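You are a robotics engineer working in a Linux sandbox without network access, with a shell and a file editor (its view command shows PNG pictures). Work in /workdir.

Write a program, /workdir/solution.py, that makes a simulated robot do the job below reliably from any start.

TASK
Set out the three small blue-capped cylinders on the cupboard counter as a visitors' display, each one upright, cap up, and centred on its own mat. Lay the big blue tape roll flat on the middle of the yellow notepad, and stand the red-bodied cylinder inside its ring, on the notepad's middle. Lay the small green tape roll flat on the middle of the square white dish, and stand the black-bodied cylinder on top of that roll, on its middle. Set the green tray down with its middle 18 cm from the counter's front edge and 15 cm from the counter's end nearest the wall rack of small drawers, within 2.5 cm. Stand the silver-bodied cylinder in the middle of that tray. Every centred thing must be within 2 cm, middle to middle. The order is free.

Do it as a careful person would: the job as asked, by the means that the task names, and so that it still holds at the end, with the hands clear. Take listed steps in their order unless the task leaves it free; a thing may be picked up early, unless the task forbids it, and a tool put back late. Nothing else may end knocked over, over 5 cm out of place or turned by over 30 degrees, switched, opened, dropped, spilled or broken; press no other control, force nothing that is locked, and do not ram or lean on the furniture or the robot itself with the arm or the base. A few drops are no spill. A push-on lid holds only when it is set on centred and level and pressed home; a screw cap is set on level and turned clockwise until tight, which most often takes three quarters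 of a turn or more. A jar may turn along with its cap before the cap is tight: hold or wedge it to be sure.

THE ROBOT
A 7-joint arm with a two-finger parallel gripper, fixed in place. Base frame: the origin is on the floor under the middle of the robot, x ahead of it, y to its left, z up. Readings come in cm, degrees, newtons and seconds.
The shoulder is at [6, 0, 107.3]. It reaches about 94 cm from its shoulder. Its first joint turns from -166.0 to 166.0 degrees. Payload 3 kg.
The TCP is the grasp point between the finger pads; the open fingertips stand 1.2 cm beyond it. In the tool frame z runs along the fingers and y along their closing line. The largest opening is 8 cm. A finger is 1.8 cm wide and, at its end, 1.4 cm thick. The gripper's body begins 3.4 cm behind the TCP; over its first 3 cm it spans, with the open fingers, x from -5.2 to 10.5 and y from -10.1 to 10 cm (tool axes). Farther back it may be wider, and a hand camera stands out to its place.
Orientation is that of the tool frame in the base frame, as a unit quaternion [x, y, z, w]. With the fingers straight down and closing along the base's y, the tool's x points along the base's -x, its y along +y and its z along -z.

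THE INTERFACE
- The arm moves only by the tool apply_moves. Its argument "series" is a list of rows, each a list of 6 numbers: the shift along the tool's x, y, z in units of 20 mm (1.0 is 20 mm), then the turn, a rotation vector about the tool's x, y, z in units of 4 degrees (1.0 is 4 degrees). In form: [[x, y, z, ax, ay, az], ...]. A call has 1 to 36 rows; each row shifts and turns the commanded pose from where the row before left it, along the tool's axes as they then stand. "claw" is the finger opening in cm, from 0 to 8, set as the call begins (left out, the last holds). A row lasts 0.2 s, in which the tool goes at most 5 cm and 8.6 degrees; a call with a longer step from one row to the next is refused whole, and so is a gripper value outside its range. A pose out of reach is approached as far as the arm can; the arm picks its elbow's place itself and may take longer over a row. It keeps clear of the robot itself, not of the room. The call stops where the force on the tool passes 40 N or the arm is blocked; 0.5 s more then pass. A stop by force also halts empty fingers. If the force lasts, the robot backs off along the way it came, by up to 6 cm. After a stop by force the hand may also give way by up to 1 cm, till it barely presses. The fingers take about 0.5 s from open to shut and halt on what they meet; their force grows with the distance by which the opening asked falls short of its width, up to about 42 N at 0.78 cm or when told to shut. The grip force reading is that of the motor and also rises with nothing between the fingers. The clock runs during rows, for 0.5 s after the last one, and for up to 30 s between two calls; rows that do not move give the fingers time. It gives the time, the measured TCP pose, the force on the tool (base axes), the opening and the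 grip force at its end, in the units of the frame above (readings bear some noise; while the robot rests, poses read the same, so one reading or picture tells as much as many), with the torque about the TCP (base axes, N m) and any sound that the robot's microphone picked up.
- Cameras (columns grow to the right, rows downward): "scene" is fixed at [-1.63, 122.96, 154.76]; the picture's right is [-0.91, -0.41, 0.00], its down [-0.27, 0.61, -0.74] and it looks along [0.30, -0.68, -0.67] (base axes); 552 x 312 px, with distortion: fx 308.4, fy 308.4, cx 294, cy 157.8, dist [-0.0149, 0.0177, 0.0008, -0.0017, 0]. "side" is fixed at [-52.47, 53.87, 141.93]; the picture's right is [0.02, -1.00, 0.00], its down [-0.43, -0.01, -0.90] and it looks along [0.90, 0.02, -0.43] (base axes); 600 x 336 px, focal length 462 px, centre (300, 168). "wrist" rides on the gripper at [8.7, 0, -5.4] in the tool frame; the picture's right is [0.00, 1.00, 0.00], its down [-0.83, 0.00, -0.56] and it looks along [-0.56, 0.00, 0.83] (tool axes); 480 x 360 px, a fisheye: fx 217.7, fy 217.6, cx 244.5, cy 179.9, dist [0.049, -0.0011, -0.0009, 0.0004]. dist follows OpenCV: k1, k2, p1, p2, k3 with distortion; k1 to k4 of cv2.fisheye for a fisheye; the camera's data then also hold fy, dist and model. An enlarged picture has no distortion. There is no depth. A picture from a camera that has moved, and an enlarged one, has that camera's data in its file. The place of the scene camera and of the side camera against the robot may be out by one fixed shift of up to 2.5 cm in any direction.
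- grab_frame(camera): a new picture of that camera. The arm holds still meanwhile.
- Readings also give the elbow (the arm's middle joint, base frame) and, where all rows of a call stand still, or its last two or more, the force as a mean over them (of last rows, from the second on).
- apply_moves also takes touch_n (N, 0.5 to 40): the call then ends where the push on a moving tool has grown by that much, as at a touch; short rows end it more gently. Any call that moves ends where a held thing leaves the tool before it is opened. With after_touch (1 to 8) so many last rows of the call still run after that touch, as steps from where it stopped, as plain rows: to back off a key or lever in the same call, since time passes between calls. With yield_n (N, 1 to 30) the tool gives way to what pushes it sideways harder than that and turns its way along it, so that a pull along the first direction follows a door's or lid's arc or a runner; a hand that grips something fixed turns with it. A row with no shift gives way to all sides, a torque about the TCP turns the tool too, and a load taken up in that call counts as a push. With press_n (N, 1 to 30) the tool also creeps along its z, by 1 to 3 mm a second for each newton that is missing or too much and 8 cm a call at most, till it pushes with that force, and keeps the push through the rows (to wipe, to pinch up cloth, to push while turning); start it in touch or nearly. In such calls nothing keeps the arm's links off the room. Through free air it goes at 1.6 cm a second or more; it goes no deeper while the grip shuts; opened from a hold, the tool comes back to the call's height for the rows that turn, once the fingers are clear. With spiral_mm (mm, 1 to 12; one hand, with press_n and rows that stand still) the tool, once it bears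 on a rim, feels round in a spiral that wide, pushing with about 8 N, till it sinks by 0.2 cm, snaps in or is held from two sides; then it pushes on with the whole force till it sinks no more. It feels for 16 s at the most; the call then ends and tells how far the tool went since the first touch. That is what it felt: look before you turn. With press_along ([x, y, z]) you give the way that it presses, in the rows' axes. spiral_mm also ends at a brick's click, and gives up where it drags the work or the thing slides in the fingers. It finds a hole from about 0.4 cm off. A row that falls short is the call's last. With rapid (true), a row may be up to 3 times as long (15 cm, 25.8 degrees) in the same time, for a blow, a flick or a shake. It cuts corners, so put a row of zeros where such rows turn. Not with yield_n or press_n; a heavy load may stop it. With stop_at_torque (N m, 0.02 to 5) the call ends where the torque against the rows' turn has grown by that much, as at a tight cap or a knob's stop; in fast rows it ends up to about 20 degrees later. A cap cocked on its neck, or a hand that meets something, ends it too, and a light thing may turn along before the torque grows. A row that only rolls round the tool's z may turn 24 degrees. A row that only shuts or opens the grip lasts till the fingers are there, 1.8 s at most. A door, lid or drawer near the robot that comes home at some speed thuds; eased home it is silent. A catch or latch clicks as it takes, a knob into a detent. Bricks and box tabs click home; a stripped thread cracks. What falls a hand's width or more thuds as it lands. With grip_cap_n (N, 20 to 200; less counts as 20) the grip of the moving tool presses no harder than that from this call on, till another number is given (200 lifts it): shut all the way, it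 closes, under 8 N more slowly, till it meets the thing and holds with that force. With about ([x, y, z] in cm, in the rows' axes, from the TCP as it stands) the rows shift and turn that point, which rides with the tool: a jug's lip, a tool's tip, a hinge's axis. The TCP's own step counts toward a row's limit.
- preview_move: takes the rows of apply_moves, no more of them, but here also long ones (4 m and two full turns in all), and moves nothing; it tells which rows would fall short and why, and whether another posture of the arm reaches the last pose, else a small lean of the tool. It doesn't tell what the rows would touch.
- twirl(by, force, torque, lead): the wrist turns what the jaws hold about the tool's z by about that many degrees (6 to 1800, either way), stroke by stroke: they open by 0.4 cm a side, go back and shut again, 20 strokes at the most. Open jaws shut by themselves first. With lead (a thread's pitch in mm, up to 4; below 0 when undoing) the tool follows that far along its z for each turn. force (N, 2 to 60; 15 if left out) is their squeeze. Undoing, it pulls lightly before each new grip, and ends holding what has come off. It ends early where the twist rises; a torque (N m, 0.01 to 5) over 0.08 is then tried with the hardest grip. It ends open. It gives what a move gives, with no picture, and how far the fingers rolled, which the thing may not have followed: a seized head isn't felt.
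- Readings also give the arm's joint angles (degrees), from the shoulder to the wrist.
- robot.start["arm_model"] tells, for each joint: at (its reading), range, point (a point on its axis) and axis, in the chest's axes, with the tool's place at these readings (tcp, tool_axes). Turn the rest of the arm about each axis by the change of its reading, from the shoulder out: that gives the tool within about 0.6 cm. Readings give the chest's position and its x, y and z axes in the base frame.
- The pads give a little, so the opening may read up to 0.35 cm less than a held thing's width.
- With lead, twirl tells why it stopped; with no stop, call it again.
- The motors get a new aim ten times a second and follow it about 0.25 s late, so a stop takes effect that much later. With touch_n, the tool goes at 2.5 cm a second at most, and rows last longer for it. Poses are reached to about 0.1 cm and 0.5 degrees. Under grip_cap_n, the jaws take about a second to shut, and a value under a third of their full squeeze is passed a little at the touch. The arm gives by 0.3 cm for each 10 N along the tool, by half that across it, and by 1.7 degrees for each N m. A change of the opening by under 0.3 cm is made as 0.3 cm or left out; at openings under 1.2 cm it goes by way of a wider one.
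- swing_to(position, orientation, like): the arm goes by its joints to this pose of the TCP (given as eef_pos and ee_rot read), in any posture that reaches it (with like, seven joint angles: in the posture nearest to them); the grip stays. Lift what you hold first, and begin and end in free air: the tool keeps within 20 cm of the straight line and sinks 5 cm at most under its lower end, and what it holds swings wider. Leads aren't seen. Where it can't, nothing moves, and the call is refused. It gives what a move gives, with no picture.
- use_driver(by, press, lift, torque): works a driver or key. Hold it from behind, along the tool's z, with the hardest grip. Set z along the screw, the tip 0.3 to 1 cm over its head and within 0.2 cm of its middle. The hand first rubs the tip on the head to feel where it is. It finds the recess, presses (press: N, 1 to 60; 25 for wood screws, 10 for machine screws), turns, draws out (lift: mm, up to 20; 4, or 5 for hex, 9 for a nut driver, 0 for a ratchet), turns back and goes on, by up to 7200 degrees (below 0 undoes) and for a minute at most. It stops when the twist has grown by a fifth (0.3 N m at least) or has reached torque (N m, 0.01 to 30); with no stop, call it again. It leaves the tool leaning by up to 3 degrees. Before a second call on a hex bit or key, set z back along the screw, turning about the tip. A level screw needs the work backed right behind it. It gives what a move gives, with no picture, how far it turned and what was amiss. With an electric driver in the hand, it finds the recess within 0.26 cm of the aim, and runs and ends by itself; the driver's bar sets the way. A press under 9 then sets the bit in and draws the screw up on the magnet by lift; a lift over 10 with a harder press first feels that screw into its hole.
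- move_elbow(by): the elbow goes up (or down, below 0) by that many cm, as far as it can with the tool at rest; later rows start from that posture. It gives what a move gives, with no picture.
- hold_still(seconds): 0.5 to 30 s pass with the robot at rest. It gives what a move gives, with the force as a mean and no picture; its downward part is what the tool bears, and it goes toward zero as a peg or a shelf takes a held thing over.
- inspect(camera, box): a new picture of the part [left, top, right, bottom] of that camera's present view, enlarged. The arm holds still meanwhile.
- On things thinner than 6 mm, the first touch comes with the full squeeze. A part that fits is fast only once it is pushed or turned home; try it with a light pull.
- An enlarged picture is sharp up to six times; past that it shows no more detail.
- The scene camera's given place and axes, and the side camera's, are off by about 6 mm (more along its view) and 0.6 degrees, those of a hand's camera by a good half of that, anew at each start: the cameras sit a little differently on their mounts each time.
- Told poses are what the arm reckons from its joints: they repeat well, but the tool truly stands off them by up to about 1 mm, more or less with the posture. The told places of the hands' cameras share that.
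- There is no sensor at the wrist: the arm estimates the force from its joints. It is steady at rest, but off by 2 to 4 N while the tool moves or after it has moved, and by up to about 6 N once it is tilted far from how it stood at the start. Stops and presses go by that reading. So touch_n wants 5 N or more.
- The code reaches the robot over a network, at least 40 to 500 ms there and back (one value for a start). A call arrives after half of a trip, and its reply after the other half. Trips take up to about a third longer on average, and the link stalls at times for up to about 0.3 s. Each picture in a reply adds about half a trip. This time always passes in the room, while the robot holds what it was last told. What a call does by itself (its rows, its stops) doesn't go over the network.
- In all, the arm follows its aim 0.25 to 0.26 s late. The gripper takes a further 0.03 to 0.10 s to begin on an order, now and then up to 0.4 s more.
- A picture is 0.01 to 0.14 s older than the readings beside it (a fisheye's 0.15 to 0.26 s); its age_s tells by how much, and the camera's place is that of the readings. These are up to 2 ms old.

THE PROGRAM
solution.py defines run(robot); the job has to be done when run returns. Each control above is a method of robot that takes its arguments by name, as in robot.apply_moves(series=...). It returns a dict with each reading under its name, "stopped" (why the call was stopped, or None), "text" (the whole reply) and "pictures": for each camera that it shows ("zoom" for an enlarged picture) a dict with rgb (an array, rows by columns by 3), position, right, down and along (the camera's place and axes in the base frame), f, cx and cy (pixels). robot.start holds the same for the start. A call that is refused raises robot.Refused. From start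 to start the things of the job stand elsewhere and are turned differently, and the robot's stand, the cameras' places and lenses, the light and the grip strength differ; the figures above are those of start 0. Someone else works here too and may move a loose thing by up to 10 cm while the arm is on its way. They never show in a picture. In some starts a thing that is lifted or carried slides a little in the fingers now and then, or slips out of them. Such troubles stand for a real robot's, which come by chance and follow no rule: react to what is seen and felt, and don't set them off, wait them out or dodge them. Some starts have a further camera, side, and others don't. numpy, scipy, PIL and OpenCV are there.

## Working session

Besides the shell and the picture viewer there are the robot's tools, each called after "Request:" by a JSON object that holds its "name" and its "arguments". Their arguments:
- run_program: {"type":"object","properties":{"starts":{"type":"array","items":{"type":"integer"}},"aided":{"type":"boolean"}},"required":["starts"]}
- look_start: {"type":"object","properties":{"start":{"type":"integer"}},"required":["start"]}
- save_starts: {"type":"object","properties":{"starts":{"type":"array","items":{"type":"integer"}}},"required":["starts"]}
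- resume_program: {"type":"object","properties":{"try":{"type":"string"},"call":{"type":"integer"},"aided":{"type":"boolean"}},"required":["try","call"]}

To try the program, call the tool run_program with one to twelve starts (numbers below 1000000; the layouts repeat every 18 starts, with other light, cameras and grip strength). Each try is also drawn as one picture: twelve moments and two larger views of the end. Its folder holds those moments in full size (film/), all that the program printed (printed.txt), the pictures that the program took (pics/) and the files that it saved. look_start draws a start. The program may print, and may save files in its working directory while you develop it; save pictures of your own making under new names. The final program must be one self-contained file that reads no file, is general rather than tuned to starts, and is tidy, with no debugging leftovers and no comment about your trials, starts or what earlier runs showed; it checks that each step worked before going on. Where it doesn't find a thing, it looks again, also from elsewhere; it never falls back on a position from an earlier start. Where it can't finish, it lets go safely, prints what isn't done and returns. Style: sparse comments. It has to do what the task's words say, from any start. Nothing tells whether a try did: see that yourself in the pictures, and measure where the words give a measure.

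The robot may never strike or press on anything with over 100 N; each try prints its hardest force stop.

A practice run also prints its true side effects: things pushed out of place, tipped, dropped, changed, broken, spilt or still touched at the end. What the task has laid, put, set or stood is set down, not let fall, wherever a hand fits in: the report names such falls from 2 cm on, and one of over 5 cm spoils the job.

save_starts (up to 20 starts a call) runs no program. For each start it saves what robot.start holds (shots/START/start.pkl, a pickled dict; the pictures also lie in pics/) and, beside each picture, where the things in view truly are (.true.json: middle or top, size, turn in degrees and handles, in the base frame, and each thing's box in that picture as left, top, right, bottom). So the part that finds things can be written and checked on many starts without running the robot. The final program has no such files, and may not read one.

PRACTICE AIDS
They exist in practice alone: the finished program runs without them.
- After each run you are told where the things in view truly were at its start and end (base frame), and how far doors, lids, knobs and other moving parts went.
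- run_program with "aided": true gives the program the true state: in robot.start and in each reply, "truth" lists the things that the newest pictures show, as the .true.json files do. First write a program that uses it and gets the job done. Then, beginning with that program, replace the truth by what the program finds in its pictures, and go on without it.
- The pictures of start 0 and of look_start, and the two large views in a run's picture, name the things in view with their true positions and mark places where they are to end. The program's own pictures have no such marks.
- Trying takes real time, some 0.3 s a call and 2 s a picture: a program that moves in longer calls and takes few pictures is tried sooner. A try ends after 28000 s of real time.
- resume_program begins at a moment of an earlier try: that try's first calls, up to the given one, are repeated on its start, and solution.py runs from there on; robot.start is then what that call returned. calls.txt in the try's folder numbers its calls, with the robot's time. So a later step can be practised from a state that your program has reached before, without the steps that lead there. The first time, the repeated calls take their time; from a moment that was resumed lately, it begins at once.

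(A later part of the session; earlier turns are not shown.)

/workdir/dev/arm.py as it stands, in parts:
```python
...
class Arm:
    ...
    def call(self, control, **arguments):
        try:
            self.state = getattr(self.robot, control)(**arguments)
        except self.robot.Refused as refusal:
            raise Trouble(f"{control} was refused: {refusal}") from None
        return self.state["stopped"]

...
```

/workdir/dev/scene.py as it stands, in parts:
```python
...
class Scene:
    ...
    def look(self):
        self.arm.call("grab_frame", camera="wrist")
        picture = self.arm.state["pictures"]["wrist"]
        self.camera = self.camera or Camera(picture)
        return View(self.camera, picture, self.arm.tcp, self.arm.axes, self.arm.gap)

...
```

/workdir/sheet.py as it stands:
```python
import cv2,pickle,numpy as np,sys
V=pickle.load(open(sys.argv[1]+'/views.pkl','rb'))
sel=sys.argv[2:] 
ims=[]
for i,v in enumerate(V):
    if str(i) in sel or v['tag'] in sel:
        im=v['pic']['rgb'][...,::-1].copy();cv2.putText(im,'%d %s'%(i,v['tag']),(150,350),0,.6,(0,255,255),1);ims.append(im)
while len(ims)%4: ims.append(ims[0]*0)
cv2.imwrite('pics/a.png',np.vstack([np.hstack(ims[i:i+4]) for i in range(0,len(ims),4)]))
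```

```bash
                rooms.append(thing.distance(low).min())
        return np.inf if min(rooms) < 0.08 else cost + sum(max(1.5 - room, 0) ** 2 for room in rooms)
E
cat > dev/job.py <<'E'


# Height of the pads' middle on the thing, distance of the gripped wall from its middle, the width
# between the pads, openings to choose from, and how much the fingers open to let go.
GRIPS = {
    "roll": dict(height=1.8, wall=0.0, width=6.2, openings=(8.0, 7.2), release=1.0),
    "ring": dict(height=1.85, wall=4.7, width=1.8, openings=(4.0, 2.5), release=0.5),
    "tray": dict(height=1.4, wall=5.55, width=0.4, openings=(3.0, 1.6), release=1.6)}
GRIPS.update({name: dict(height=1.45, wall=0.0, width=4.0, openings=(6.5, 5.0), release=1.4) for name in CYLINDERS})

ORDER = ("roll", "tray", "silver", "red", "ring", "black")
BASES = dict(roll="dish", tray=None, silver="tray", red="pad", ring="pad", black="roll")
AFTER = dict(silver="tray", ring="red", black="roll")
TRAY_SPOT = (18.0, 15.0)
CARRY, HOVER, HIGH = 4.4, 11.0, 24.0
ROLLS = np.arange(-90.0, 196, 15)
TRIES = 7


def holding(grip, spot, yaw):
    """The pose, near that yaw, in which a thing that lies in the hand as grip stands level on spot."""
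    tilt = np.degrees(np.arctan2(grip.R[0, 2], -grip.R[2, 2]))
    if "half" in grip.shape:
        yaw = wrap(spot.yaw - bearing(Pose(UP, 0, tilt).R @ grip.R[:, 0]), yaw, 180)
    return Pose(spot.p - Pose(UP, yaw, tilt).R @ grip.p, yaw, tilt)


def grips(name, tilt):
    """The ways in which the thing can lie in a hand that is tilted so, in the tool frame."""
    g, R = GRIPS[name], Pose(UP, 0, tilt).R
    height = g["height"] + (abs(tilt) / 120 if name in CYLINDERS else 0)
    return [Thing(name, np.array([0, side, -height]) @ R + [0, 0, PAD_MIDDLE], R.T) for side in {-g["wall"], g["wall"]}]


def viewing(target, pose, z, load=None):
    """The pose at that height, shifted so that the camera sees the target's far edge past the hand."""
    ahead, tilt = heading(pose.yaw), np.radians(pose.tilt)
    eye = pose.at_height(z).p + pose.R @ CAMERA
    sight = (eye[2] - target.top) * np.tan(np.radians(36 if load else 42) - tilt)
    beyond = ((target.points() - eye) @ ahead).max() - sight + (max(load.shape.get("r", 0) - 3.1, 0) if load else 0)
    return pose.at_height(z).shifted(beyond * ahead)


class Job:
    def __init__(self, robot):
        self.arm = Arm(robot)
        self.scene = Scene(self.arm)
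        self.things = self.scene.things
        self.tries = dict.fromkeys(ORDER, 0)
        self.checked = False

    # Moving

    def go(self, path, pace=3.0, **options):
        """Moves; returns whether a touch ended the move."""
        stopped = self.arm.move(path, pace, **options)
        load = self.scene.load
        if load and self.arm.gap < max(GRIPS[load.name]["width"] - 1.5, 0.07):
            self.scene.last_seen[load.name], self.scene.load = self.scene.carried(), None
            raise Trouble(f"the {LABELS[load.name]} slipped out of the fingers")
        if stopped and ("touch_n" not in options or stopped == "it fell short"):
            raise Trouble(f"the arm stopped: {stopped}")
        return bool(stopped)

    def carry_height(self, pose, load):
        return self.scene.z + CARRY - (load.points() @ pose.R.T)[:, 2].min()

    def toll(self, path, gap):
        """The cost of a path. A load is kept over the counter and, where it can be, away from other things."""
        scene, load, cost = self.scene, self.scene.load, 0.0
        below = (lambda pose: pose.p + pose.R @ load.middle)
        edge = min(6.0, *(scene.counter.margin(below(pose)) - 0.5 for pose in (path[0], path[-1]))) if load else 0
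        for start, end in zip(path, path[1:]):
            count = int(np.ceil(start.steps_to(end, 2.5, 9.0)))
            for pose in (start.toward(end, (i + 1) / count) for i in range(count)):
                cost += 0.1 + 0.2 * scene.risk(pose, gap, load)
                if load:
                    p, size = below(pose), load.shape.get("r", 7.0)
                    cost += np.inf if scene.counter.margin(p) < edge else 0
                    for thing in scene.others(None)[:-1]:
                        room = thing.distance(np.r_[p[:2], thing.top - 0.1]) - size
                        cost += 0.3 * ramp(-room, -2, 0) * min(thing.shape["h"], 2) ** 2 / 4
                if cost == np.inf:
                    return cost
        return cost

    def travel(self, goal, **options):
        """Goes to the pose by the safest of a few ways; an empty hand rises first."""
        counter, here, load = self.scene.counter, self.arm.pose, self.scene.load
        start, end = (pose if load else pose.at_height(max(pose.p[2], self.scene.z + HOVER)) for pose in (here, goal))
        ways = [[]]
        for depth in (30.0, 20.0):
            ways.append([pose.shifted(min(depth - counter.place(pose.p)[0], 0) * counter.inward) for pose in (start, end)])
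            ways.append([pose.shifted((depth - counter.place(pose.p)[0]) * counter.inward) for pose in (start, end)])
        aside = np.cross(UP, unit(end.p - start.p))
        ways += [[start.toward(end, 0.5).shifted(d * aside)] for d in (-14, -7, 7, 14)]
        gap = max(self.arm.gap, options.get("claw", 0))
        costs = [self.toll([start, *way, end], gap) + 0.3 * len(way) for way in ways]
        if min(costs) == np.inf:
            raise Trouble("there is no free way for the hand")
        path = [here, start, *ways[np.argmin(costs)], end, goal]
        if start is not here and start.p[2] > here.p[2] + 1:
            self.go([start])
        self.go([pose for last, pose in zip(path[1:], path[2:]) if last.steps_to(pose, 0.05, 0.2) > 1] or [goal],
                2.0 if load else 3.0, **options)

    def visit(self, target, height=HOVER):
        """Takes a picture of the target with the empty hand."""
        options = []
        for tilt in (0.0, 25.0, -15.0):
            for yaw in self.arm.azimuth(target.p) + ROLLS:
                pose = viewing(target, Pose(target.p, yaw, tilt), self.scene.z + height)
                options.append((self.scene.risk(pose, 8) + abs(tilt) / 40 + abs(yaw - self.arm.pose.yaw) / 200, pose))
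        cost, pose = min(options, key=lambda option: option[0])
        if cost == np.inf:
            raise Trouble("a place that had to be looked at is out of reach")
        self.travel(pose, claw=8)
        return self.scene.look()

    def stand_back(self):
        counter = self.scene.counter
        azimuth = self.arm.azimuth(counter.point(15, np.clip(counter.place(self.arm.tcp)[1], 15, counter.length - 15)))
        p = self.arm.polar(40, azimuth, 0)
        roll = np.clip(self.arm.pose.yaw - self.arm.azimuth(self.arm.tcp), -60, 160)
        self.travel(Pose([*p[:2], self.scene.z + HIGH], azimuth + roll), claw=8)

    # Looking

    def look_from(self, radius, azimuth, rise, yaw, tilt):
        self.go([Pose(self.arm.polar(radius, azimuth, rise), yaw, tilt)], claw=8)
        if self.arm.twisted:
            self.arm.untwist()
            self.arm.grip(8)
        return self.scene.look()

    def face_notepad(self):
        start = self.arm.azimuth(self.arm.tcp)
        for azimuth in np.clip(start + np.array([0, -50, 50, -100, 100]), -140, 140):
            view = self.look_from(34, azimuth, 23, azimuth, -5)
            labels, count = ndimage.label(view.maps["yellow"] * view.free > 0.5)
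            sizes = np.bincount(labels.ravel())[1:]
            if count and sizes.max() > 600:
                middle = ndimage.center_of_mass(labels == np.argmax(sizes) + 1)[::-1]
                return view, view.on_plane(middle, self.arm.shoulder[2] - 18)
        raise Trouble("the notepad was not found")

    def outline_counter(self, views, angles):
        things = list(self.things.values())
        edge, angle = front_edge(views, things, self.arm.shoulder, self.scene.z, angles)
        return [counter_end(views, things, edge, heading(angle), heading(angle + side)) for side in (-90, 90)], angle

    def survey(self, swerve):
        """Looks over the whole counter, sets the camera right and finds everything on it."""
        scene, arm = self.scene, self.arm
        view, pad = self.face_notepad()
        facing, centre = arm.azimuth(pad) + swerve, 0.75 * pad + 0.25 * arm.shoulder
        views = [view] + [self.look_from(33, facing + turn, 24, facing + turn, -6) for turn in (-30, 30)]
        scene.z = counter_height(views, centre, arm.shoulder[2] - 45, arm.shoulder[2] + 2)
        for name in scene.missing:
            if name != "dish":
                scene.search(name, views, centre, 65)
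        if len(self.things) < 3:
            raise Trouble("too few things were found on the counter")
        corners, angle = self.outline_counter(views, facing + np.arange(-60, 60, 1.5))
        counter = Counter(corners, heading(angle))
        facing = arm.azimuth(counter.point(30, counter.length / 2)) + swerve
        wall = [self.look_from(42, facing + turn, 22, (facing + turn + angle) / 2, -33) for turn in (12, -32)]
        for turn in (-25, 22):
            views.append(self.look_from(48, facing + turn, scene.z + 26 - arm.shoulder[2], facing + turn + 175, 22))
        views += wall
        things, lift = calibrate(views, list(self.things.values()))
        scene.z += lift
        self.things.update({thing.name: thing for thing in things})
        corners, angle = self.outline_counter(views[:5], angle + np.arange(-3, 3, 0.25))
        rack = drawer_rack(views[:3] + wall, corners[0], heading(angle), heading(angle + 90), apart(*corners))
        scene.counter = counter = Counter(corners, heading(angle), rack)
        centre = counter.point(counter.depth / 2, counter.length / 2)
        for name in scene.missing:
            if not scene.search(name, views[:5], centre, counter.length / 2 + 5):
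                likely = [t for t in sightings(name, views[:5], centre, counter.length / 2 + 5, 5) if counter.margin(t.p) > 0]
                scene.last_seen.update({name: thing for thing in likely[:1]})
        counter.map_clutter(views, [*self.things.values(), *scene.last_seen.values()])

    def hunt(self, name):
        """Looks for a missing thing where it was last seen, then all over the counter."""
        scene, counter = self.scene, self.scene.counter
        last = scene.last_seen.get(name)
        spots = [Thing(name, counter.point(u, v * counter.length)) for u in (14, 36) for v in (0.2, 0.5, 0.75)]
        if last:
            last = last.at([*last.p[:2], scene.z], rot(UP, last.yaw))
            scene.check(self.visit(last))
            spots = [last] + sorted(spots, key=lambda spot: apart(spot.p, last.p))
        for spot in spots:
            if name in self.things:
                return
            view = self.visit(spot, HIGH)
            scene.check(view)
            if name in self.things or scene.search(name, [view], spot.p, 30):
                return
            for seed in sightings(name, [view], spot.p, 30, 2):
                if counter.margin(seed.p) > 0 and scene.search(name, [self.visit(seed)], seed.p, 8):
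                    return
        raise Trouble(f"the {LABELS[name]} was not found")

    def inspect(self):
        for group in (("pad", "ring", "red"), ("tray", "silver"), ("dish", "roll", "black")):
            if all(name in self.things for name in group):
                self.scene.check(self.visit(self.things[group[0]]), group)

    # The goals

    def tray_spots(self):
        counter = self.scene.counter
        tray = self.things.get("tray") or self.scene.carried()
        yaw, spots = wrap(bearing(counter.along), self.tray_yaw, 90), []
        for turn in (0, 90):
            for du, dv in ((0, 0), (0, -0.7), (0, 0.7), (-0.7, 0), (0.7, 0)):
                spot = tray.at(counter.point(TRAY_SPOT[0] + du, TRAY_SPOT[1] + dv), rot(UP, yaw + turn))
                fixed = [other for other in self.in_the_way(spot) if other not in GRIPS]
                spots.append((spot, 100 * len(fixed) + 0.3 * counter.cover(spot) + 0.3 * np.hypot(du, dv) + turn / 30))
        return min(spots, key=lambda spot: spot[1])[0]

    def goal(self, name):
        if name == "tray":
            return self.tray_spots()
        base = self.things[BASES[name]]
        middle = self.things["red"].p if name == "ring" else base.p
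        return Thing(name, [*middle[:2], base.p[2] + base.shape.get("floor", base.shape["h"])])

    def offset(self, name):
        """How far the thing is from where it belongs, in cm; infinite if it does not rest on its base."""
        thing, base = self.things.get(name), BASES[name]
        if not thing or self.scene.bearer(thing)[0] != base:
            return np.inf
        if name == "ring" and ("red" not in self.things or apart(thing.p, self.things["red"].p) > 1.9):
            return np.inf
        if name == "roll" and np.abs((thing.p - self.things[base].p) @ self.things[base].R)[:2].max() > 0.7:
            return np.inf
        return apart(thing.p, self.things[base].p if base else self.scene.counter.point(*TRAY_SPOT))

    def done(self, name):
        return self.offset(name) < dict(ring=1.7, tray=1.6, red=0.7 if self.offset("ring") > 1.7 else 1.5).get(name, 1.3)

    def in_the_way(self, spot):
        """The names of the things that leave no room at spot."""
        def touching(other):
            if spot.name in CYLINDERS and other.name == "ring" and apart(spot.p, other.p) < other.shape["r"]:
                return True
            lifted = spot.at(spot.p + 0.25 * UP)
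            return min(other.distance(lifted.points()).min(), lifted.distance(other.points() + 0.3 * UP).min()) < 0.1

        return [other.name for other in self.scene.others(spot.name)
                if other.name not in (spot.name, BASES[spot.name]) and touching(other)]

    def parking(self, name, near):
        """A bare place on the counter for the thing, away from all else."""
        scene, counter = self.scene, self.scene.counter
        taken = [thing for thing in scene.others(name) if thing.name != name]
        taken += [] if name == "tray" else [Thing("tray", counter.point(*TRAY_SPOT), rot(UP, bearing(counter.along)))]
        spots = []
        for u in np.arange(8, 42, 3.0):
            for v in np.arange(8, counter.length - 8, 3.0):
                spot = Thing(name, counter.point(u, v), rot(UP, self.tray_yaw))
                pts = spot.points()
                room = min([thing.distance(pts).min() for thing in taken] + [counter.margin(pts).min()]
                           + [scene.last_seen[lost].distance(pts).min() - 8 for lost in scene.missing])
                strain = self.arm.strain(Pose(spot.p, self.arm.azimuth(spot.p) + 50))
                spots.append((max(5 - room, 0) ** 2 + 0.1 * counter.cover(spot) + strain + apart(spot.p, near) / 15, spot))
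        return min(spots, key=lambda spot: spot[0])[1]

    # Picking and placing

    def placing(self, grip, spot, yaw):
        pose = holding(grip, spot, yaw)
        if grip.name == "ring" and "red" in self.things and apart(spot.p, self.things["red"].p) < 0.5:
            # Leaves room for the inner finger between the ring and the cylinder.
            pose = pose.shifted(unit((pose.p - spot.p) * [1, 1, 0]))
        return pose

    def outlook(self, pose, grip, spot, target):
        return viewing(self.things[target] if target else spot, pose, self.carry_height(pose, grip), grip) \
            if target or "r" in grip.shape else pose.at_height(self.carry_height(pose, grip))

    def placings(self, grip, spot, target):
        """The cost and the pose of each way to put the thing down."""
        g, scene, ways = GRIPS[grip.name], self.scene, []
        for yaw in self.arm.azimuth(spot.p) + (ROLLS if "r" in grip.shape else np.array([-45.0, 135.0])):
            pose = self.placing(grip, spot, yaw)
            cost = scene.risk(pose, g["width"] + g["release"], skip=grip.name)
            if cost < np.inf:
                look = self.outlook(pose, grip, spot, target)
                cost += 0.5 * sum(scene.risk(q, g["width"], skip=grip.name) for q in (look, pose.at_height(look.p[2] + 2)))
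                cost += max(7 - scene.counter.margin(look.p + look.R @ grip.middle), 0) ** 2 / 4
                ways.append((cost, pose))
        return ways

    def plan(self, name, spot, target):
        """The best grasp from which the thing can also be put down at spot."""
        thing, g, best = self.things[name], GRIPS[name], (np.inf,)
        for tilt in (0.0, 15.0, 24.0, 32.0, 40.0):
            for grip in grips(name, tilt):
                ends = self.placings(grip, spot, target) if tilt / 15 < best[0] else []
                for yaw in self.arm.azimuth(thing.p) + (ROLLS if "r" in grip.shape else np.array([-45.0, 135.0])):
                    for penalty, opening in enumerate(g["openings"] if ends else ()):
                        pose = holding(grip, thing, yaw)
                        cost = (self.scene.risk(pose, opening, skip=name) + self.scene.risk(self.hovering(pose), 8) / 2
                                + tilt / 15 + 1.5 * penalty + abs(pose.yaw - self.arm.pose.yaw) / 400
                                + min(cost + abs(end.yaw - pose.yaw) / 200 for cost, end in ends))
                        if cost < best[0]:
                            best = (cost, grip, pose.yaw, opening)
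        if best[0] == np.inf:
            raise Trouble(f"the hand has no room to move the {LABELS[name]}")
        return best[1:]

    def hovering(self, pose):
        return pose.at_height(self.scene.z + HOVER).shifted((1 + pose.tilt / 8) * heading(pose.yaw))

    def watch(self, needed=(), watched=None):
        """Takes a picture and brings all that it shows up to date."""
        view = self.scene.look()
        if self.scene.load and not self.scene.measure_load(view):
            raise Trouble(f"the {LABELS[self.scene.load.name]} does not sit in the fingers as it should")
        self.scene.check(view, needed, watched)
        for name in (*needed, watched):
            if name in self.scene.missing:
                raise Trouble(f"the {LABELS[name]} is no longer where it was")

    def pick(self, name, spot, target):
        scene, arm = self.scene, self.arm
        grip, yaw, opening = self.plan(name, spot, target)
        pose = holding(grip, self.things[name], yaw)
        self.travel(self.hovering(pose), claw=8)
        for height in (self.things[name].shape["h"] + 1.3, None):
            self.watch([name])
            expected, pose = pose, holding(grip, self.things[name], yaw)
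            if expected.steps_to(pose, 2.0, 15) > 1 or scene.risk(pose, opening, skip=name) == np.inf:
                raise Trouble(f"the {LABELS[name]} or something beside it has been moved")
            if height:
                self.go([pose.shifted(max(height, 3.5) * UP)], claw=opening)
        if apart(expected.p, pose.p) > 0.3:
            self.go([pose.at_height(arm.tcp[2])], 1.0)
        if self.go([pose], 0.8, touch_n=8) and arm.tcp[2] > pose.p[2] + 0.3:
            scene.lose(name)
            raise Trouble(f"the fingers met something on the way down to the {LABELS[name]}")
        arm.grip(0)
        if not max(GRIPS[name]["width"] - 0.7, 0.07) < arm.gap < GRIPS[name]["width"] + 0.4:
            scene.lose(name)
            arm.grip(opening)
            raise Trouble(f"the fingers did not close on the {LABELS[name]}")
        thing = self.things.pop(name)
        scene.load = thing.at((thing.p - arm.tcp) @ arm.axes * [1, 0, 1] + [0, grip.p[1], 0], arm.axes.T @ thing.R)
        self.go([pose.at_height(self.carry_height(pose, scene.load))], 1.5)
        self.watch()

    def place(self, find_spot, target):
        """Carries the load to its spot, which may change with each look, and sets it down."""
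        scene, arm, name = self.scene, self.arm, self.scene.load.name
        needed = [target] if target else []
        for _ in range(4):
            spot = find_spot()
            ways = [(cost + abs(pose.yaw - arm.pose.yaw) / 200, pose) for cost, pose in self.placings(scene.load, spot, target)]
            cost, pose = min(ways, key=lambda way: way[0], default=(np.inf, None))
            if cost == np.inf or self.in_the_way(spot):
                raise Trouble(f"there is no room to set the {LABELS[name]} down")
            self.travel(self.outlook(pose, scene.load, spot, target))
            self.watch(needed)
            if apart(find_spot().p, spot.p) > 2.5:
                continue
            spot = find_spot()
            pose = self.placing(scene.load, spot, pose.yaw)
            above = pose.at_height(max(self.carry_height(pose, scene.load), pose.p[2] + 1.2))
            self.go([arm.pose.at_height(above.p[2]), above], 1.5)
            self.watch(watched=target)
            if apart(find_spot().p, spot.p) > 0.4 or self.in_the_way(spot):
                continue
            pose = self.placing(scene.load, spot, pose.yaw)
            if self.lower(pose):
                return self.release()
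            self.go([above], 1.0)
        raise Trouble(f"the {LABELS[name]} would not go down at its place")

    def lower(self, pose):
        """Lowers the load till it touches; returns whether it did so at the right height."""
        if self.arm.pose.steps_to(pose.at_height(self.arm.pose.p[2]), 0.15, 1.0) > 1:
            self.go([pose.at_height(self.arm.pose.p[2])], 1.0)
        touched = self.go([pose.shifted(0.6 * UP)], 0.8, touch_n=7) or self.go([pose.shifted(-1.0 * UP)], 0.15, touch_n=6)
        return touched and self.arm.tcp[2] < pose.p[2] + 0.4

    def release(self):
        thing = self.scene.carried()
        self.arm.grip(self.arm.gap + GRIPS[thing.name]["release"])
        self.things[thing.name], self.scene.load = thing, None
        self.go([self.arm.pose.shifted(4.2 * UP)], 1.5)
        return thing

    def transfer(self, name, find_spot, base=None, target=None):
        if self.arm.twisted:
            self.stand_back()
            self.arm.untwist()
        self.pick(name, find_spot(), target)
        thing = self.place(find_spot, target)
        seen = self.things[target] if target and name != "ring" else thing
        look = viewing(seen, self.arm.pose, self.scene.z + HOVER)
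        if self.scene.risk(look, 8) < np.inf:
            self.travel(look, claw=8)
            view = self.scene.look()
        else:
            view = self.visit(seen)
        self.scene.check(view, [name, target])

    def advance(self, name):
        """Clears what is on the thing or at its place, or else brings it there."""
        thing = self.things[name]
        riders = [other.name for other in self.things.values() if self.scene.bearer(other)[0] == name]
        blockers = riders + [other for other in self.in_the_way(thing) if other == "ring" and name in CYLINDERS
                             and apart(thing.p, self.things["ring"].p) < 2.5]
        blockers += [other for other in self.in_the_way(self.goal(name)) if other in GRIPS]
        if blockers:
            blocker = max(blockers, key=LAYERS.index)
            spot = self.parking(blocker, self.things[blocker].p)
            self.transfer(blocker, lambda: spot)
        else:
            self.transfer(name, lambda: self.goal(name), target="red" if name == "ring" else BASES[name])

    def put_down(self):
        """Gets the hand empty without a fall."""
        if self.scene.load:
            try:
                spot = self.parking(self.scene.load.name, self.scene.carried().p)
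                self.place(lambda: spot, None)
            except Trouble as trouble:
                print(f"Could not put it aside: {trouble}.")
        if self.scene.load:
            drop = self.scene.carried().points()[:, 2].min() - self.scene.z + 1.0
            self.go([self.arm.pose.shifted(-drop * UP)], 0.25, touch_n=6)
            self.scene.lose(self.release().name)

    def next_step(self):
        ready = [name for name in ORDER if not self.done(name) and self.tries[name] < TRIES
                 and (name not in AFTER or self.done(AFTER[name]))
                 and name in self.things and (BASES[name] in self.things or not BASES[name])]
        return min(ready, key=lambda name: self.tries[name] // 3, default=None)

    def work(self):
        for swerve in (0, 12, -12):
            try:
                self.survey(swerve)
                break
            except Trouble as trouble:
                print(f"Looking again: {trouble}.")
                self.things.clear()
        else:
            return
        self.tray_yaw = self.things["tray"].yaw if "tray" in self.things else bearing(self.scene.counter.along)
        hunts = dict.fromkeys(LAYERS, 0)
        for _ in range(80):
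            try:
                self.put_down()
                lost = [name for name in self.scene.missing if hunts[name] < 2]
                if lost:
                    hunts[lost[0]] += 1
                    self.hunt(lost[0])
                    hunts[lost[0]] = 0
                elif name := self.next_step():
                    self.tries[name] += 1
                    self.checked = False
                    self.advance(name)
                elif self.checked:
                    return
                else:
                    self.inspect()
                    self.checked = True
            except Trouble as trouble:
                print(f"Trying again: {trouble}.")


def run(robot):
    job = Job(robot)
    job.work()
    if job.scene.counter:
        try:
            job.put_down()
            job.stand_back()
        except Trouble as trouble:
            print(f"Could not draw back: {trouble}.")
    left = [LABELS[name] for name in ORDER if not (job.scene.counter and job.done(name))]
    print("Not in place: " + ", ".join(left) + "." if left else "The display is set out.")
E
cat > dev/trace.py <<'E'


import pickle, traceback, time as _time
_f = open("log.txt", "a")
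def LOG(*a):
    _f.write(" ".join(str(x) for x in a) + "\n"); _f.flush()
np.set_printoptions(precision=2, suppress=True, linewidth=200)
_print = print
def print(*a):
    LOG("PRINT", *a); _print(*a)
_views = []
def _uv(scene, p):
    return np.r_[scene.counter.place(p), p[2] - scene.z] if scene.counter else p
def _wrap(cls, name, after):
    old = getattr(cls, name)
    def new(self, *a, **k):
        r = old(self, *a, **k)
        after(self, r, *a, **k)
        return r
    setattr(cls, name, new)
_S = []
def _look(s, view):
    if not _S: _S.append(s)
    st = s.arm.state
    _views.append(dict(tag=str(len(_views)), pic=st["pictures"]["wrist"], pos=s.arm.tcp, axes=s.arm.axes, gap=s.arm.gap, truth=st.get("truth"),
                       W={n: (t.p, t.R) for n, t in s.things.items()}, load=s.load and (s.load.name, s.load.p, s.load.R), z=s.z, mount=s.camera.mount))
    LOG("  look", len(_views) - 1, "t", st["t"])
_wrap(Scene, "look", _look)
def _call(arm, r, control, **k):
    if control != "grab_frame":
        st = arm.state
        LOG("      ", control[:5], len(k.get("series", [])), {a: b for a, b in k.items() if a not in ("series", "position", "orientation", "like")}, _uv(_S[0], arm.tcp) if _S else arm.tcp,
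            "yaw %.0f tilt %.0f" % (arm.measured().yaw, arm.measured().tilt), "gap", arm.gap, "J", np.round(st["joint angles"]).astype(int), "F", st["contact_force"], r or "", st.get("sound") or "")
_wrap(Arm, "call", _call)
def _fit(s, t, seed, views):
    if not convincing(t) and t.shown > 0.25 or apart(t.p, seed.p) > 0.5 and convincing(t):
        LOG("    fit", t.name, _uv(s, seed.p), "->", _uv(s, t.p), "shown %.2f agree %.2f spread %.2f misfit %.2f" % (t.shown, t.agree, t.spread, t.misfit))
_wrap(Scene, "fitted", _fit)
_wrap(Scene, "lose", lambda s, r, n: LOG("    LOSE", n))
_wrap(Scene, "search", lambda s, r, n, *a: LOG("    search", n, r, _uv(s, s.things[n].p) if r else ""))
_wrap(Scene, "measure_load", lambda s, r, v: LOG("    load", r, s.load.name, s.load.p, "axis", s.load.R[:, 2]))
_wrap(Job, "survey", lambda j, r, *a: LOG("SURVEY z %.2f" % j.scene.z, j.scene.camera.mount, "corner", j.scene.counter.corner, "ang %.1f" % bearing(j.scene.counter.inward), "L %.1f D %.1f" % (j.scene.counter.length, j.scene.counter.depth),
      "rack", _uv(j.scene, j.scene.counter.rack.p), {n: _uv(j.scene, t.p) for n, t in j.things.items()}, [(_uv(j.scene, c.p)[:2], float(c.shape["h"])) for c in j.scene.counter.clutter]))
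_wrap(Job, "plan", lambda j, r, n, spot, t: LOG("PLAN", n, _uv(j.scene, j.things[n].p), "->", _uv(j.scene, spot.p), "grip", r[0].p, "yaw %.0f" % r[1], "open", r[2]))
_wrap(Job, "lower", lambda j, r, pose: LOG("    lower", r, j.arm.tcp - pose.p))
_wrap(Job, "transfer", lambda j, r, n, *a, **k: LOG("PLACED", n, "offset %.2f" % j.offset(n)))
_wrap(Job, "inspect", lambda j, r: LOG("INSPECT", {n: round(j.offset(n), 2) for n in ORDER}))
_run = run
def run(robot):
    t = _time.process_time()
    try:
        _run(robot)
    except Exception:
        LOG(traceback.format_exc()); raise
    finally:
        LOG("CPU %.1f" % (_time.process_time() - t))
        pickle.dump(_views, open("views.pkl", "wb"))
E
cat > build.sh <<'E'
#!/bin/sh
cd /workdir/dev
cat geom.py arm.py view.py fit.py find.py scene.py job.py > ../solution.py
[ "$1" = dev ] && cat trace.py >> ../solution.py
cd .. && python -c "import ast;ast.parse(open('solution.py').read())" && wc -l solution.py
E
chmod +x build.sh; ./build.sh dev
```

```text
1434 solution.py
```

Request:
{"name": "run_program", "arguments": {"starts": [18]}}

```text
start 18: the program crashed; ended at 4 s after 2 calls; force stops 0; side effects: none; picture: runs/008_start18/film.png
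truly, at the start (base frame, cm): masking tape middle [11.3, 62.2, 90.7], turned -135.0 degrees; notepad middle [53.0, 67.2, 89.9], turned -45.0 degrees; finished large-bore cylinder middle [33.2, 48.8, 90.7], turned -135.0 degrees; insulating tape middle [48.0, 27.4, 90.4], turned 141.0 degrees; weighing dish top [15.8, 47.6, 89.8], turned 108.0 degrees; finished small-bore cylinder middle [25.5, 56.6, 90.7], turned -135.0 degrees; finished goods tray middle [66.6, 44.5, 90.2], turned -45.0 degrees; cupboard counter top [31.8, 53.0, 89.5], turned -135.0 degrees; finished large-bore cylinder middle [24.7, 41.7, 90.7], turned -135.0 degrees; finished goods tray top [66.6, 44.5, 89.8], turned -45.0 degrees; cylinder cap middle [24.7, 41.7, 92.0], turned -135.0 degrees; weighing dish middle [15.8, 47.6, 90.0], turned 108.0 degrees; cylinder cap middle [25.5, 56.6, 92.0], turned -135.0 degrees; cylinder cap middle [33.2, 48.8, 92.0], turned -135.0 degrees; batch card middle [35.4, 35.4, 89.7], its own corners [[28.2, 37.2, 89.5], [37.2, 28.2, 89.5], [42.5, 33.6, 89.5], [33.6, 42.5, 89.5]], 100% lying open; sponge middle [2.1, 72.8, 91.1]
truly, at the end (base frame, cm): masking tape middle [11.3, 62.2, 90.7], turned -135.0 degrees; notepad middle [53.0, 67.2, 89.9], turned -45.0 degrees; finished large-bore cylinder middle [33.2, 48.8, 90.7], turned -135.0 degrees; insulating tape middle [48.0, 27.4, 90.4], turned 141.0 degrees; weighing dish top [15.8, 47.6, 89.8], turned 108.0 degrees; finished small-bore cylinder middle [25.5, 56.6, 90.7], turned -135.0 degrees; finished goods tray middle [66.6, 44.5, 90.2], turned -45.0 degrees; cupboard counter top [31.8, 53.0, 89.5], turned -135.0 degrees; finished large-bore cylinder middle [24.7, 41.7, 90.7], turned -135.0 degrees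; finished goods tray top [66.6, 44.5, 89.8], turned -45.0 degrees; cylinder cap middle [24.7, 41.7, 92.0], turned -135.0 degrees; weighing dish middle [15.8, 47.6, 90.0], turned 108.0 degrees
Traceback (most recent call last):
  File "solution.py", line 1429, in run
    _run(robot)
    ~~~~^^^^^^^
  File "solution.py", line 1369, in run
    job.work()
    ~~~~~~~~^^
  File "solution.py", line 1337, in work
    self.survey(swerve)
    ~~~~~~~~~~~^^^^^^^^
  File "solution.py", line 1394, in new
    r = old(self, *a, **k)
  File "solution.py", line 1045, in survey
    view, pad = self.face_notepad()
                ~~~~~~~~~~~~~~~~~^^
  File "solution.py", line 1029, in face_notepad
    view = self.look_from(34, azimuth, 23, azimuth, -5)
  File "solution.py", line 1024, in look_from
    return self.scene.look()
           ~~~~~~~~~~~~~~~^^
  File "solution.py", line 1394, in new
    r = old(self, *a, **k)
  File "solution.py", line 795, in look
    return View(self.camera, picture, self.arm.tcp, self.arm.axes, self.arm.gap)
                                      ^^^^^^^^^^^^
  File "solution.py", line 171, in tcp
    return np.array(self.state["eef_pos"], float)
                    ~~~~~~~~~~^^^^^^^^^^^
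KeyError: 'eef_pos'
```

```bash
cd /workdir && python - <<'E'
s=open('dev/scene.py').read()
s=s.replace('''        self.arm.call("grab_frame", camera="wrist")
        picture = self.arm.state["pictures"]["wrist"]
''','''        picture = self.arm.robot.grab_frame(camera="wrist")["pictures"]["wrist"]
''')
open('dev/scene.py','w').write(s)
s=open('dev/trace.py').read()
s=s.replace('pic=st["pictures"]["wrist"]','pic=_last[0]["pictures"]["wrist"]').replace('truth=st.get("truth")','truth=_last[0].get("truth")')
s=s.replace('''    t = _time.process_time()
''','''    t = _time.process_time()
    grab = robot.grab_frame
    def grab_frame(**k):
        _last[:] = [grab(**k)]
        return _last[0]
    robot.grab_frame = grab_frame
''').replace("_S = []","_S = []; _last = []")
open('dev/trace.py','w').write(s)
E
./build.sh dev
```

```text
1438 solution.py
```

Request:
{"name": "run_program", "arguments": {"starts": [18]}}

```text
start 18: the program ran to its end; ended at 349 s after 169 calls; force stops 0; side effects: cloth was pushed out of place; picture: runs/009_start18/film.png
truly, at the start (base frame, cm): masking tape middle [11.3, 62.2, 90.7], turned -135.0 degrees; notepad middle [53.0, 67.2, 89.9], turned -45.0 degrees; finished large-bore cylinder middle [33.2, 48.8, 90.7], turned -135.0 degrees; insulating tape middle [48.0, 27.4, 90.4], turned 141.0 degrees; weighing dish top [15.8, 47.6, 89.8], turned 108.0 degrees; finished small-bore cylinder middle [25.5, 56.6, 90.7], turned -135.0 degrees; finished goods tray middle [66.6, 44.5, 90.2], turned -45.0 degrees; cupboard counter top [31.8, 53.0, 89.5], turned -135.0 degrees; finished large-bore cylinder middle [24.7, 41.7, 90.7], turned -135.0 degrees; finished goods tray top [66.6, 44.5, 89.8],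 turned -45.0 degrees; cylinder cap middle [24.7, 41.7, 92.0], turned -135.0 degrees; weighing dish middle [15.8, 47.6, 90.0], turned 108.0 degrees; cylinder cap middle [25.5, 56.6, 92.0], turned -135.0 degrees; cylinder cap middle [33.2, 48.8, 92.0], turned -135.0 degrees; batch card middle [35.4, 35.4, 89.7], its own corners [[28.2, 37.2, 89.5], [37.2, 28.2, 89.5], [42.5, 33.6, 89.5], [33.6, 42.5, 89.5]], 100% lying open; sponge middle [2.1, 72.8, 91.1]
truly, at the end (base frame, cm): masking tape middle [11.3, 62.2, 90.7], turned -135.0 degrees; notepad middle [53.0, 67.2, 89.9], turned -45.0 degrees; finished large-bore cylinder middle [33.2, 48.8, 90.7], turned -135.0 degrees; insulating tape middle [15.8, 47.6, 90.7], turned 141.0 degrees; weighing dish top [15.8, 47.7, 89.8], turned 108.0 degrees; finished small-bore cylinder middle [15.4, 47.5, 92.9], turned -172.0 degrees; finished goods tray middle [66.6, 44.5, 90.2], turned -45.0 degrees; cupboard counter top [31.8, 53.0, 89.5], turned -135.0 degrees; finished large-bore cylinder middle [24.7, 41.7, 90.7], turned -135.0 degrees; finished goods tray top [66.6, 44.5, 89.8], turned -45.0 degrees; cylinder cap middle [15.4, 47.5, 94.2], turned -172.0 degrees; cylinder cap middle [24.7, 41.7, 92.0], turned -135.0 degrees; weighing dish middle [15.8, 47.7, 90.0], turned 108.0 degrees; cylinder cap middle [33.2, 48.8, 92.0], turned -135.0 degrees; batch card middle [35.4, 35.4, 89.7], its own corners [[28.2, 37.2, 89.5], [37.2, 28.2, 89.5], [42.5, 33.6, 89.5], [33.6, 42.5, 89.5]], 100% lying open; sponge middle [0.2, 62.7, 91.1]
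truly, parts that move: bolts drawer slides from 0 (shut) to 105 (open) mm: 0 at the start, 0 to 0 on the way, 0 at the end; rework drawer slides from 0 (shut) to 105 (open) mm: 0 at the start, 0 to 0 on the way, 0 at the end; springs drawer slides from 0 (shut) to 105 (open) mm: 0 at the start, 0 to 0 on the way, 0 at the end; pistons drawer slides from 0 (shut) to 105 (open) mm: 0 at the start, 0 to 0 on the way, 0 at the end
Trying again: the hand has no room to move the green tray.
Trying again: the hand has no room to move the green tray.
Trying again: the hand has no room to move the green tray.
Trying again: the hand has no room to move the red cylinder.
Trying again: the hand has no room to move the red cylinder.
Trying again: the hand has no room to move the red cylinder.
Trying again: the black cylinder does not sit in the fingers as it should.
Could not put it aside: the black cylinder does not sit in the fingers as it should.
Trying again: the black cylinder does not sit in the fingers as it should.
Could not put it aside: the black cylinder does not sit in the fingers as it should.
Trying again: the blue tape roll was not found.
Trying again: the blue tape roll was not found.
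Trying again: the green tape roll was not found.
Trying again: the hand has no room to move the green tray.
Trying again: the hand has no room to move the green tray.
Trying again: the hand has no room to move the green tray.
Trying again: the hand has no room to move the red cylinder.
Trying again: the hand has no room to move the red cylinder.
Trying again: the hand has no room to move the red cylinder.
Trying again: the hand has no room to move the green tray.
Trying again: the hand has no room to move the red cylinder.
Not in place: green tray, silver cylinder, red cylinder, blue tape roll.
```

```bash
cd /workdir && grep -v "^       " runs/009_start18/log.txt | cut -c1-260 | head -120
```

```text
  look 0 t 4.2
  look 1 t 8.5
  look 2 t 13.0
    search pad True [52.98 67.04 89.8 ]
    fit tray [65.97 43.87 89.8 ] -> [66.39 44.47 89.8 ] shown 1.00 agree 0.93 spread 0.07 misfit 0.47
    search tray True [66.39 44.47 89.8 ]
    search ring True [11.38 62.04 89.8 ]
    search roll True [47.95 27.34 89.8 ]
    search red True [33.24 48.71 89.8 ]
    search black True [25.38 56.19 89.8 ]
    search silver True [24.74 41.57 89.8 ]
  look 3 t 18.0
  look 4 t 22.2
  look 5 t 34.0
  look 6 t 38.8
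    fit dish [ 6.62 53.43  0.  ] -> [ 8.25 53.7  -0.  ] shown 0.28 agree 0.95 spread 0.19 misfit 0.47
    fit dish [14.67 56.42  0.  ] -> [13.55 56.88 -0.  ] shown 0.44 agree 0.17 spread 5.00 misfit 0.50
    fit dish [14.67 56.42  0.  ] -> [14.67 56.42  0.  ] shown 0.40 agree 0.00 spread 5.00 misfit 3.00
    fit dish [14.67 56.42  0.  ] -> [14.29 56.38  0.  ] shown 0.39 agree 0.10 spread 5.00 misfit 1.27
    search dish False 
SURVEY z 89.57 [ 0.15 -0.04  0.12 -0.01 -0.15  0.1 ] corner [48.86  5.18 89.57] ang 44.8 L 91.7 D 61.6 rack [52.95 25.12 22.27] {'pad': array([46.66, 40.92,  0.  ]), 'tray': array([40.27, 15.39, -0.  ]), 'ring': array([13.62, 66.87,  0.  ]), 'roll': array([15.
  look 7 t 46.0
    search dish True [ 6.5  53.41  0.  ]
PLAN roll [15.03 16.32 -0.  ] -> [ 6.5  53.41  0.3 ] grip [0.  0.  2.1] yaw 123 open 8.0
  look 8 t 52.0
  look 9 t 54.0
  look 10 t 60.3
    load True roll [0.08 0.04 2.15] axis [-0.   -0.01 -1.  ]
  look 11 t 67.7
    load True roll [0.08 0.03 2.14] axis [ 0. -0. -1.]
  look 12 t 70.6
    load True roll [0.1  0.02 2.15] axis [-0. -0. -1.]
    lower True [ 0.    0.01 -0.04]
  look 13 t 82.6
PLACED roll offset 0.07
PRINT Trying again: the hand has no room to move the green tray.
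PRINT Trying again: the hand has no room to move the green tray.
PRINT Trying again: the hand has no room to move the green tray.
PRINT Trying again: the hand has no room to move the red cylinder.
PRINT Trying again: the hand has no room to move the red cylinder.
PRINT Trying again: the hand has no room to move the red cylinder.
PLAN black [19.53 52.83  0.  ] -> [ 6.42 53.37  2.2 ] grip [0.   0.   1.75] yaw 116 open 6.5
  look 14 t 86.2
  look 15 t 88.3
  look 16 t 95.0
    load False black [0.03 0.   1.68] axis [ 0.  0. -1.]
PRINT Trying again: the black cylinder does not sit in the fingers as it should.
  look 17 t 97.5
    load False black [0.03 0.   1.68] axis [ 0.  0. -1.]
PRINT Could not put it aside: the black cylinder does not sit in the fingers as it should.
    LOSE black
  look 18 t 110.2
    search black True [21.42 57.18  0.  ]
PLAN black [21.42 57.18  0.  ] -> [ 6.42 53.37  2.2 ] grip [0.   0.   1.75] yaw 119 open 6.5
  look 19 t 112.3
  look 20 t 114.4
  look 21 t 121.1
    load False black [0.01 0.   1.73] axis [ 0.  0. -1.]
PRINT Trying again: the black cylinder does not sit in the fingers as it should.
  look 22 t 123.3
    load False black [0.01 0.   1.73] axis [ 0.  0. -1.]
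PRINT Could not put it aside: the black cylinder does not sit in the fingers as it should.
    LOSE black
  look 23 t 136.3
    search black True [21.33 60.26  0.  ]
PLAN black [21.33 60.26  0.  ] -> [ 6.42 53.37  2.2 ] grip [0.   0.   1.75] yaw 151 open 6.5
  look 24 t 139.3
  look 25 t 141.4
  look 26 t 152.6
    load True black [0.12 0.07 1.88] axis [ 0.01 -0.02 -1.  ]
  look 27 t 156.1
    load True black [0.28 0.07 1.79] axis [-0.   -0.02 -1.  ]
  look 28 t 158.8
    load True black [0.26 0.07 1.77] axis [ 0.   -0.02 -1.  ]
    lower True [ 0.01  0.01 -0.04]
  look 29 t 170.0
    fit dish [ 6.45 53.3   0.  ] -> [ 6.43 53.32  0.  ] shown 0.64 agree 0.45 spread 0.05 misfit 0.24
    fit ring [13.62 66.87  0.  ] -> [13.62 66.97  0.  ] shown 0.86 agree 0.23 spread 0.18 misfit 0.87
    LOSE ring
    search ring False 
    fit roll [ 6.42 53.38  0.3 ] -> [ 6.44 53.39  0.3 ] shown 0.33 agree 0.66 spread 0.05 misfit 0.61
    LOSE roll
    fit roll [ 6.42 53.38  0.  ] -> [ 6.43 53.39  0.3 ] shown 0.33 agree 0.62 spread 0.05 misfit 0.62
    search roll False 
    fit black [ 6.45 53.38  2.16] -> [ 6.38 54.83  0.3 ] shown 1.00 agree 0.08 spread 0.03 misfit 2.84
    LOSE black
    fit black [ 6.44 55.08  0.  ] -> [ 6.48 55.    0.3 ] shown 1.00 agree 0.00 spread 0.03 misfit 3.00
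    fit black [ 9.85 50.56  0.  ] -> [ 9.64 50.81  0.3 ] shown 1.00 agree 0.35 spread 0.05 misfit 1.22
    fit black [ 9.25 63.01  0.  ] -> [ 9.46 62.79  0.  ] shown 1.00 agree 0.23 spread 0.14 misfit 1.28
    fit black [12.11 50.57  0.  ] -> [11.9  50.77  0.  ] shown 1.00 agree 0.15 spread 0.20 misfit 1.36
    search black False 
PLACED black offset inf
  look 30 t 173.2
    search ring False 
    search roll False 
    fit black [10.67 59.33  0.  ] -> [10.83 59.56  0.  ] shown 0.94 agree 0.18 spread 0.12 misfit 1.55
    fit black [10.08 66.12  0.  ] -> [10.1  66.26  0.  ] shown 1.00 agree 0.19 spread 0.12 misfit 1.45
    search black False 
  look 31 t 176.2
    fit dish [ 6.45 53.3   0.  ] -> [ 6.47 53.42  0.  ] shown 1.00 agree 0.30 spread 0.06 misfit 0.37
    search ring False 
    fit roll [ 6.42 53.38  0.  ] -> [ 6.47 53.39  0.3 ] shown 1.00 agree 0.26 spread 0.12 misfit 0.48
    search roll False 
    fit black [ 5.6  54.23  0.  ] -> [ 5.8  53.94  0.3 ] shown 1.00 agree 0.38 spread 0.04 misfit 1.84
    fit black [10.13 51.41  0.  ] -> [ 9.68 51.32  0.3 ] shown 1.00 agree 0.33 spread 0.07 misfit 1.23
    fit black [21.16 51.17  0.  ] -> [21.21 51.09  0.  ] shown 1.00 agree 0.17 spread 0.21 misfit 1.17
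    fit black [13.53 51.42  0.  ] -> [13.68 51.42  0.  ] shown 1.00 agree 0.17 spread 0.21 misfit 1.11
    fit black [17.2  51.15  0.  ] -> [17.58 51.15  0.  ] shown 1.00 agree 0.19 spread 0.19 misfit 1.20
    search black False 
    fit ring [34.51 79.38  0.  ] -> [33.81 75.94 -0.  ] shown 0.56 agree 0.09 spread 1.45 misfit 1.14
    search ring False 
  look 32 t 182.6
    search ring False 
  look 33 t 187.2
    search ring False 
    search roll False 
    search black True [ 5.   53.49  0.3 ]
    search ring False 
  look 34 t 190.9
    search ring False 
```

View /workdir/runs/009_start18/film.png

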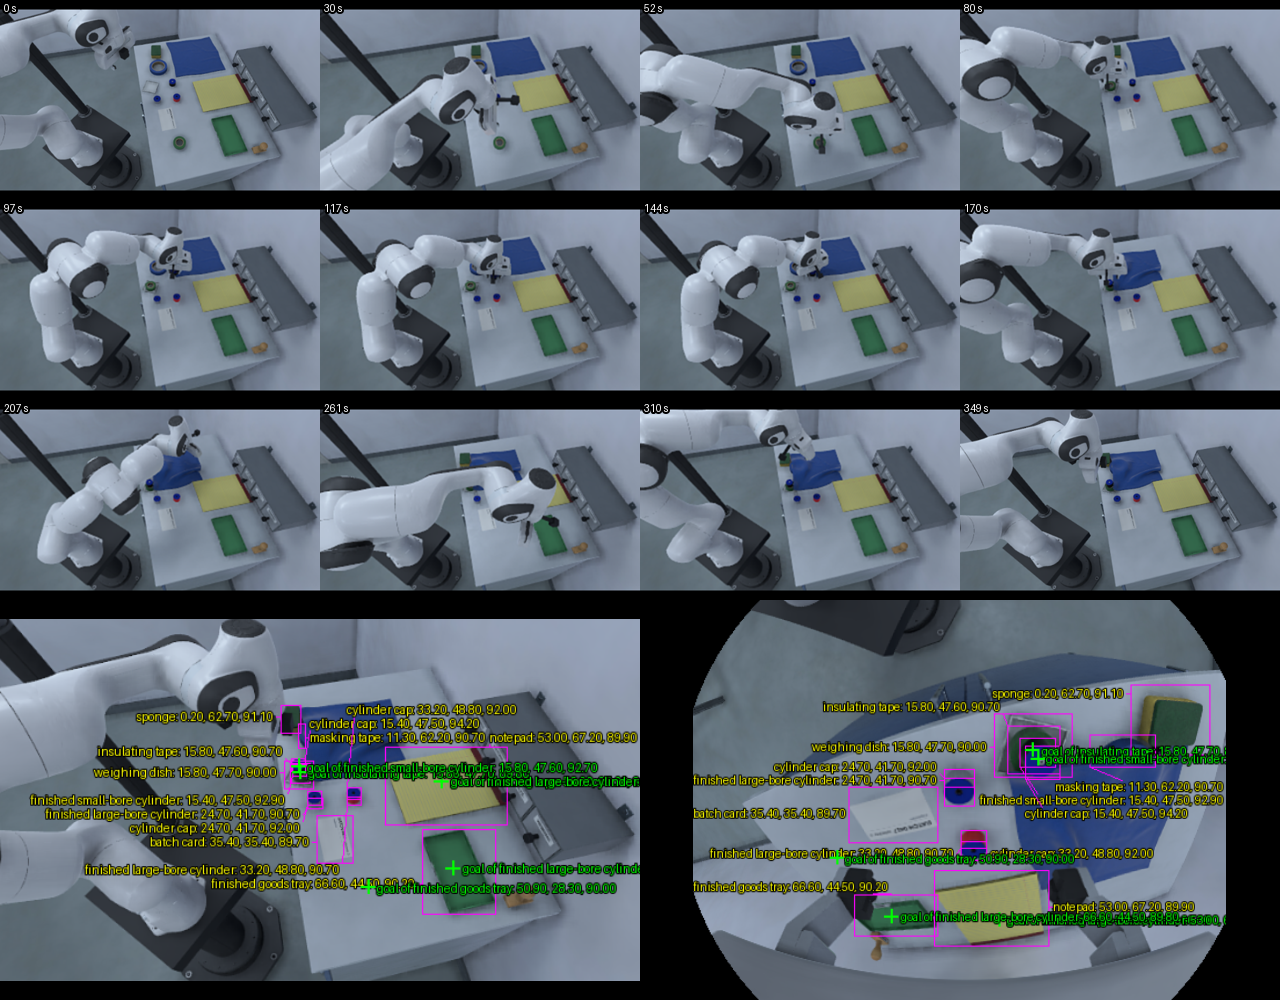

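```bash
cd /workdir && python sheet.py runs/009_start18 3 4 5 6 14 15 16 17 24 25 26 29; grep -A14 "look 25 " runs/009_start18/log.txt | cut -c1-220; grep SURVEY runs/009_start18/log.txt
```

```text
  look 25 t 141.4
       apply 10 {'touch_n': 8} [21.33 60.24  1.67] yaw 151 tilt -0 gap 6.5 J [ 57  30  22 104 -14  49 -66] F [-0.8, -1.1, 0.3]  
       apply 4 {'claw': 0.0} [21.36 60.27  1.79] yaw 151 tilt 0 gap 4.09 J [ 56  29  22 104 -14  49 -66] F [-1.5, -0.9, 2.3]  
       apply 7 {} [21.33 60.25  6.09] yaw 151 tilt 0 gap 4.1 J [ 56  26  23 102 -12  55 -68] F [-0.9, -0.4, -0.2]  
  look 26 t 152.6
    load True black [0.12 0.07 1.88] axis [ 0.01 -0.02 -1.  ]
       apply 13 {} [ 7.49 58.1   6.34] yaw 123 tilt 0 gap 4.09 J [ 57   5  25 131  -3  45 -39] F [0.1, -1.2, 0.0]  
  look 27 t 156.1
    load True black [0.28 0.07 1.79] axis [-0.   -0.02 -1.  ]
       apply 9 {} [ 6.5  53.67  6.2 ] yaw 123 tilt -0 gap 4.09 J [ 55  -1  24 138   1  42 -46] F [-0.3, 0.1, 0.6]  
  look 28 t 158.8
    load True black [0.26 0.07 1.77] axis [ 0.   -0.02 -1.  ]
       apply 6 {'touch_n': 7} [ 6.58 53.63  4.61] yaw 123 tilt 0 gap 4.09 J [ 55   1  24 138  -1  41 -44] F [-0.1, 0.8, -1.3]  
       apply 17 {'touch_n': 6} [ 6.56 53.63  3.93] yaw 124 tilt 0 gap 4.09 J [ 55   2  24 139  -2  39 -44] F [1.3, -1.0, 1.3] stopped in row 10: the force on the tool changed by as much as was asked; the commanded pose n
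    lower True [ 0.01  0.01 -0.04]
SURVEY z 89.57 [ 0.15 -0.04  0.12 -0.01 -0.15  0.1 ] corner [48.86  5.18 89.57] ang 44.8 L 91.7 D 61.6 rack [52.95 25.12 22.27] {'pad': array([46.66, 40.92,  0.  ]), 'tray': array([40.27, 15.39, -0.  ]), 'ring': array([13.62, 66.87,  0.  ]), 'roll': array([15.03, 16.32, -0.  ]), 'red': array([19.7 , 41.92,  0.  ]), 'black': array([19.53, 52.83,  0.  ]), 'silver': array([ 8.64, 42.9 ,  0.  ])} [(array([14.7 , 80.97]), 4.0), (array([52.08,  4.93]), 4.0), (array([14.25, 79.5 ]), 7.0), (array([52.5 ,  4.75]), 7.0), (array([13., 78.]), 10.0), (array([50.79,  5.56]), 10.0)]
```

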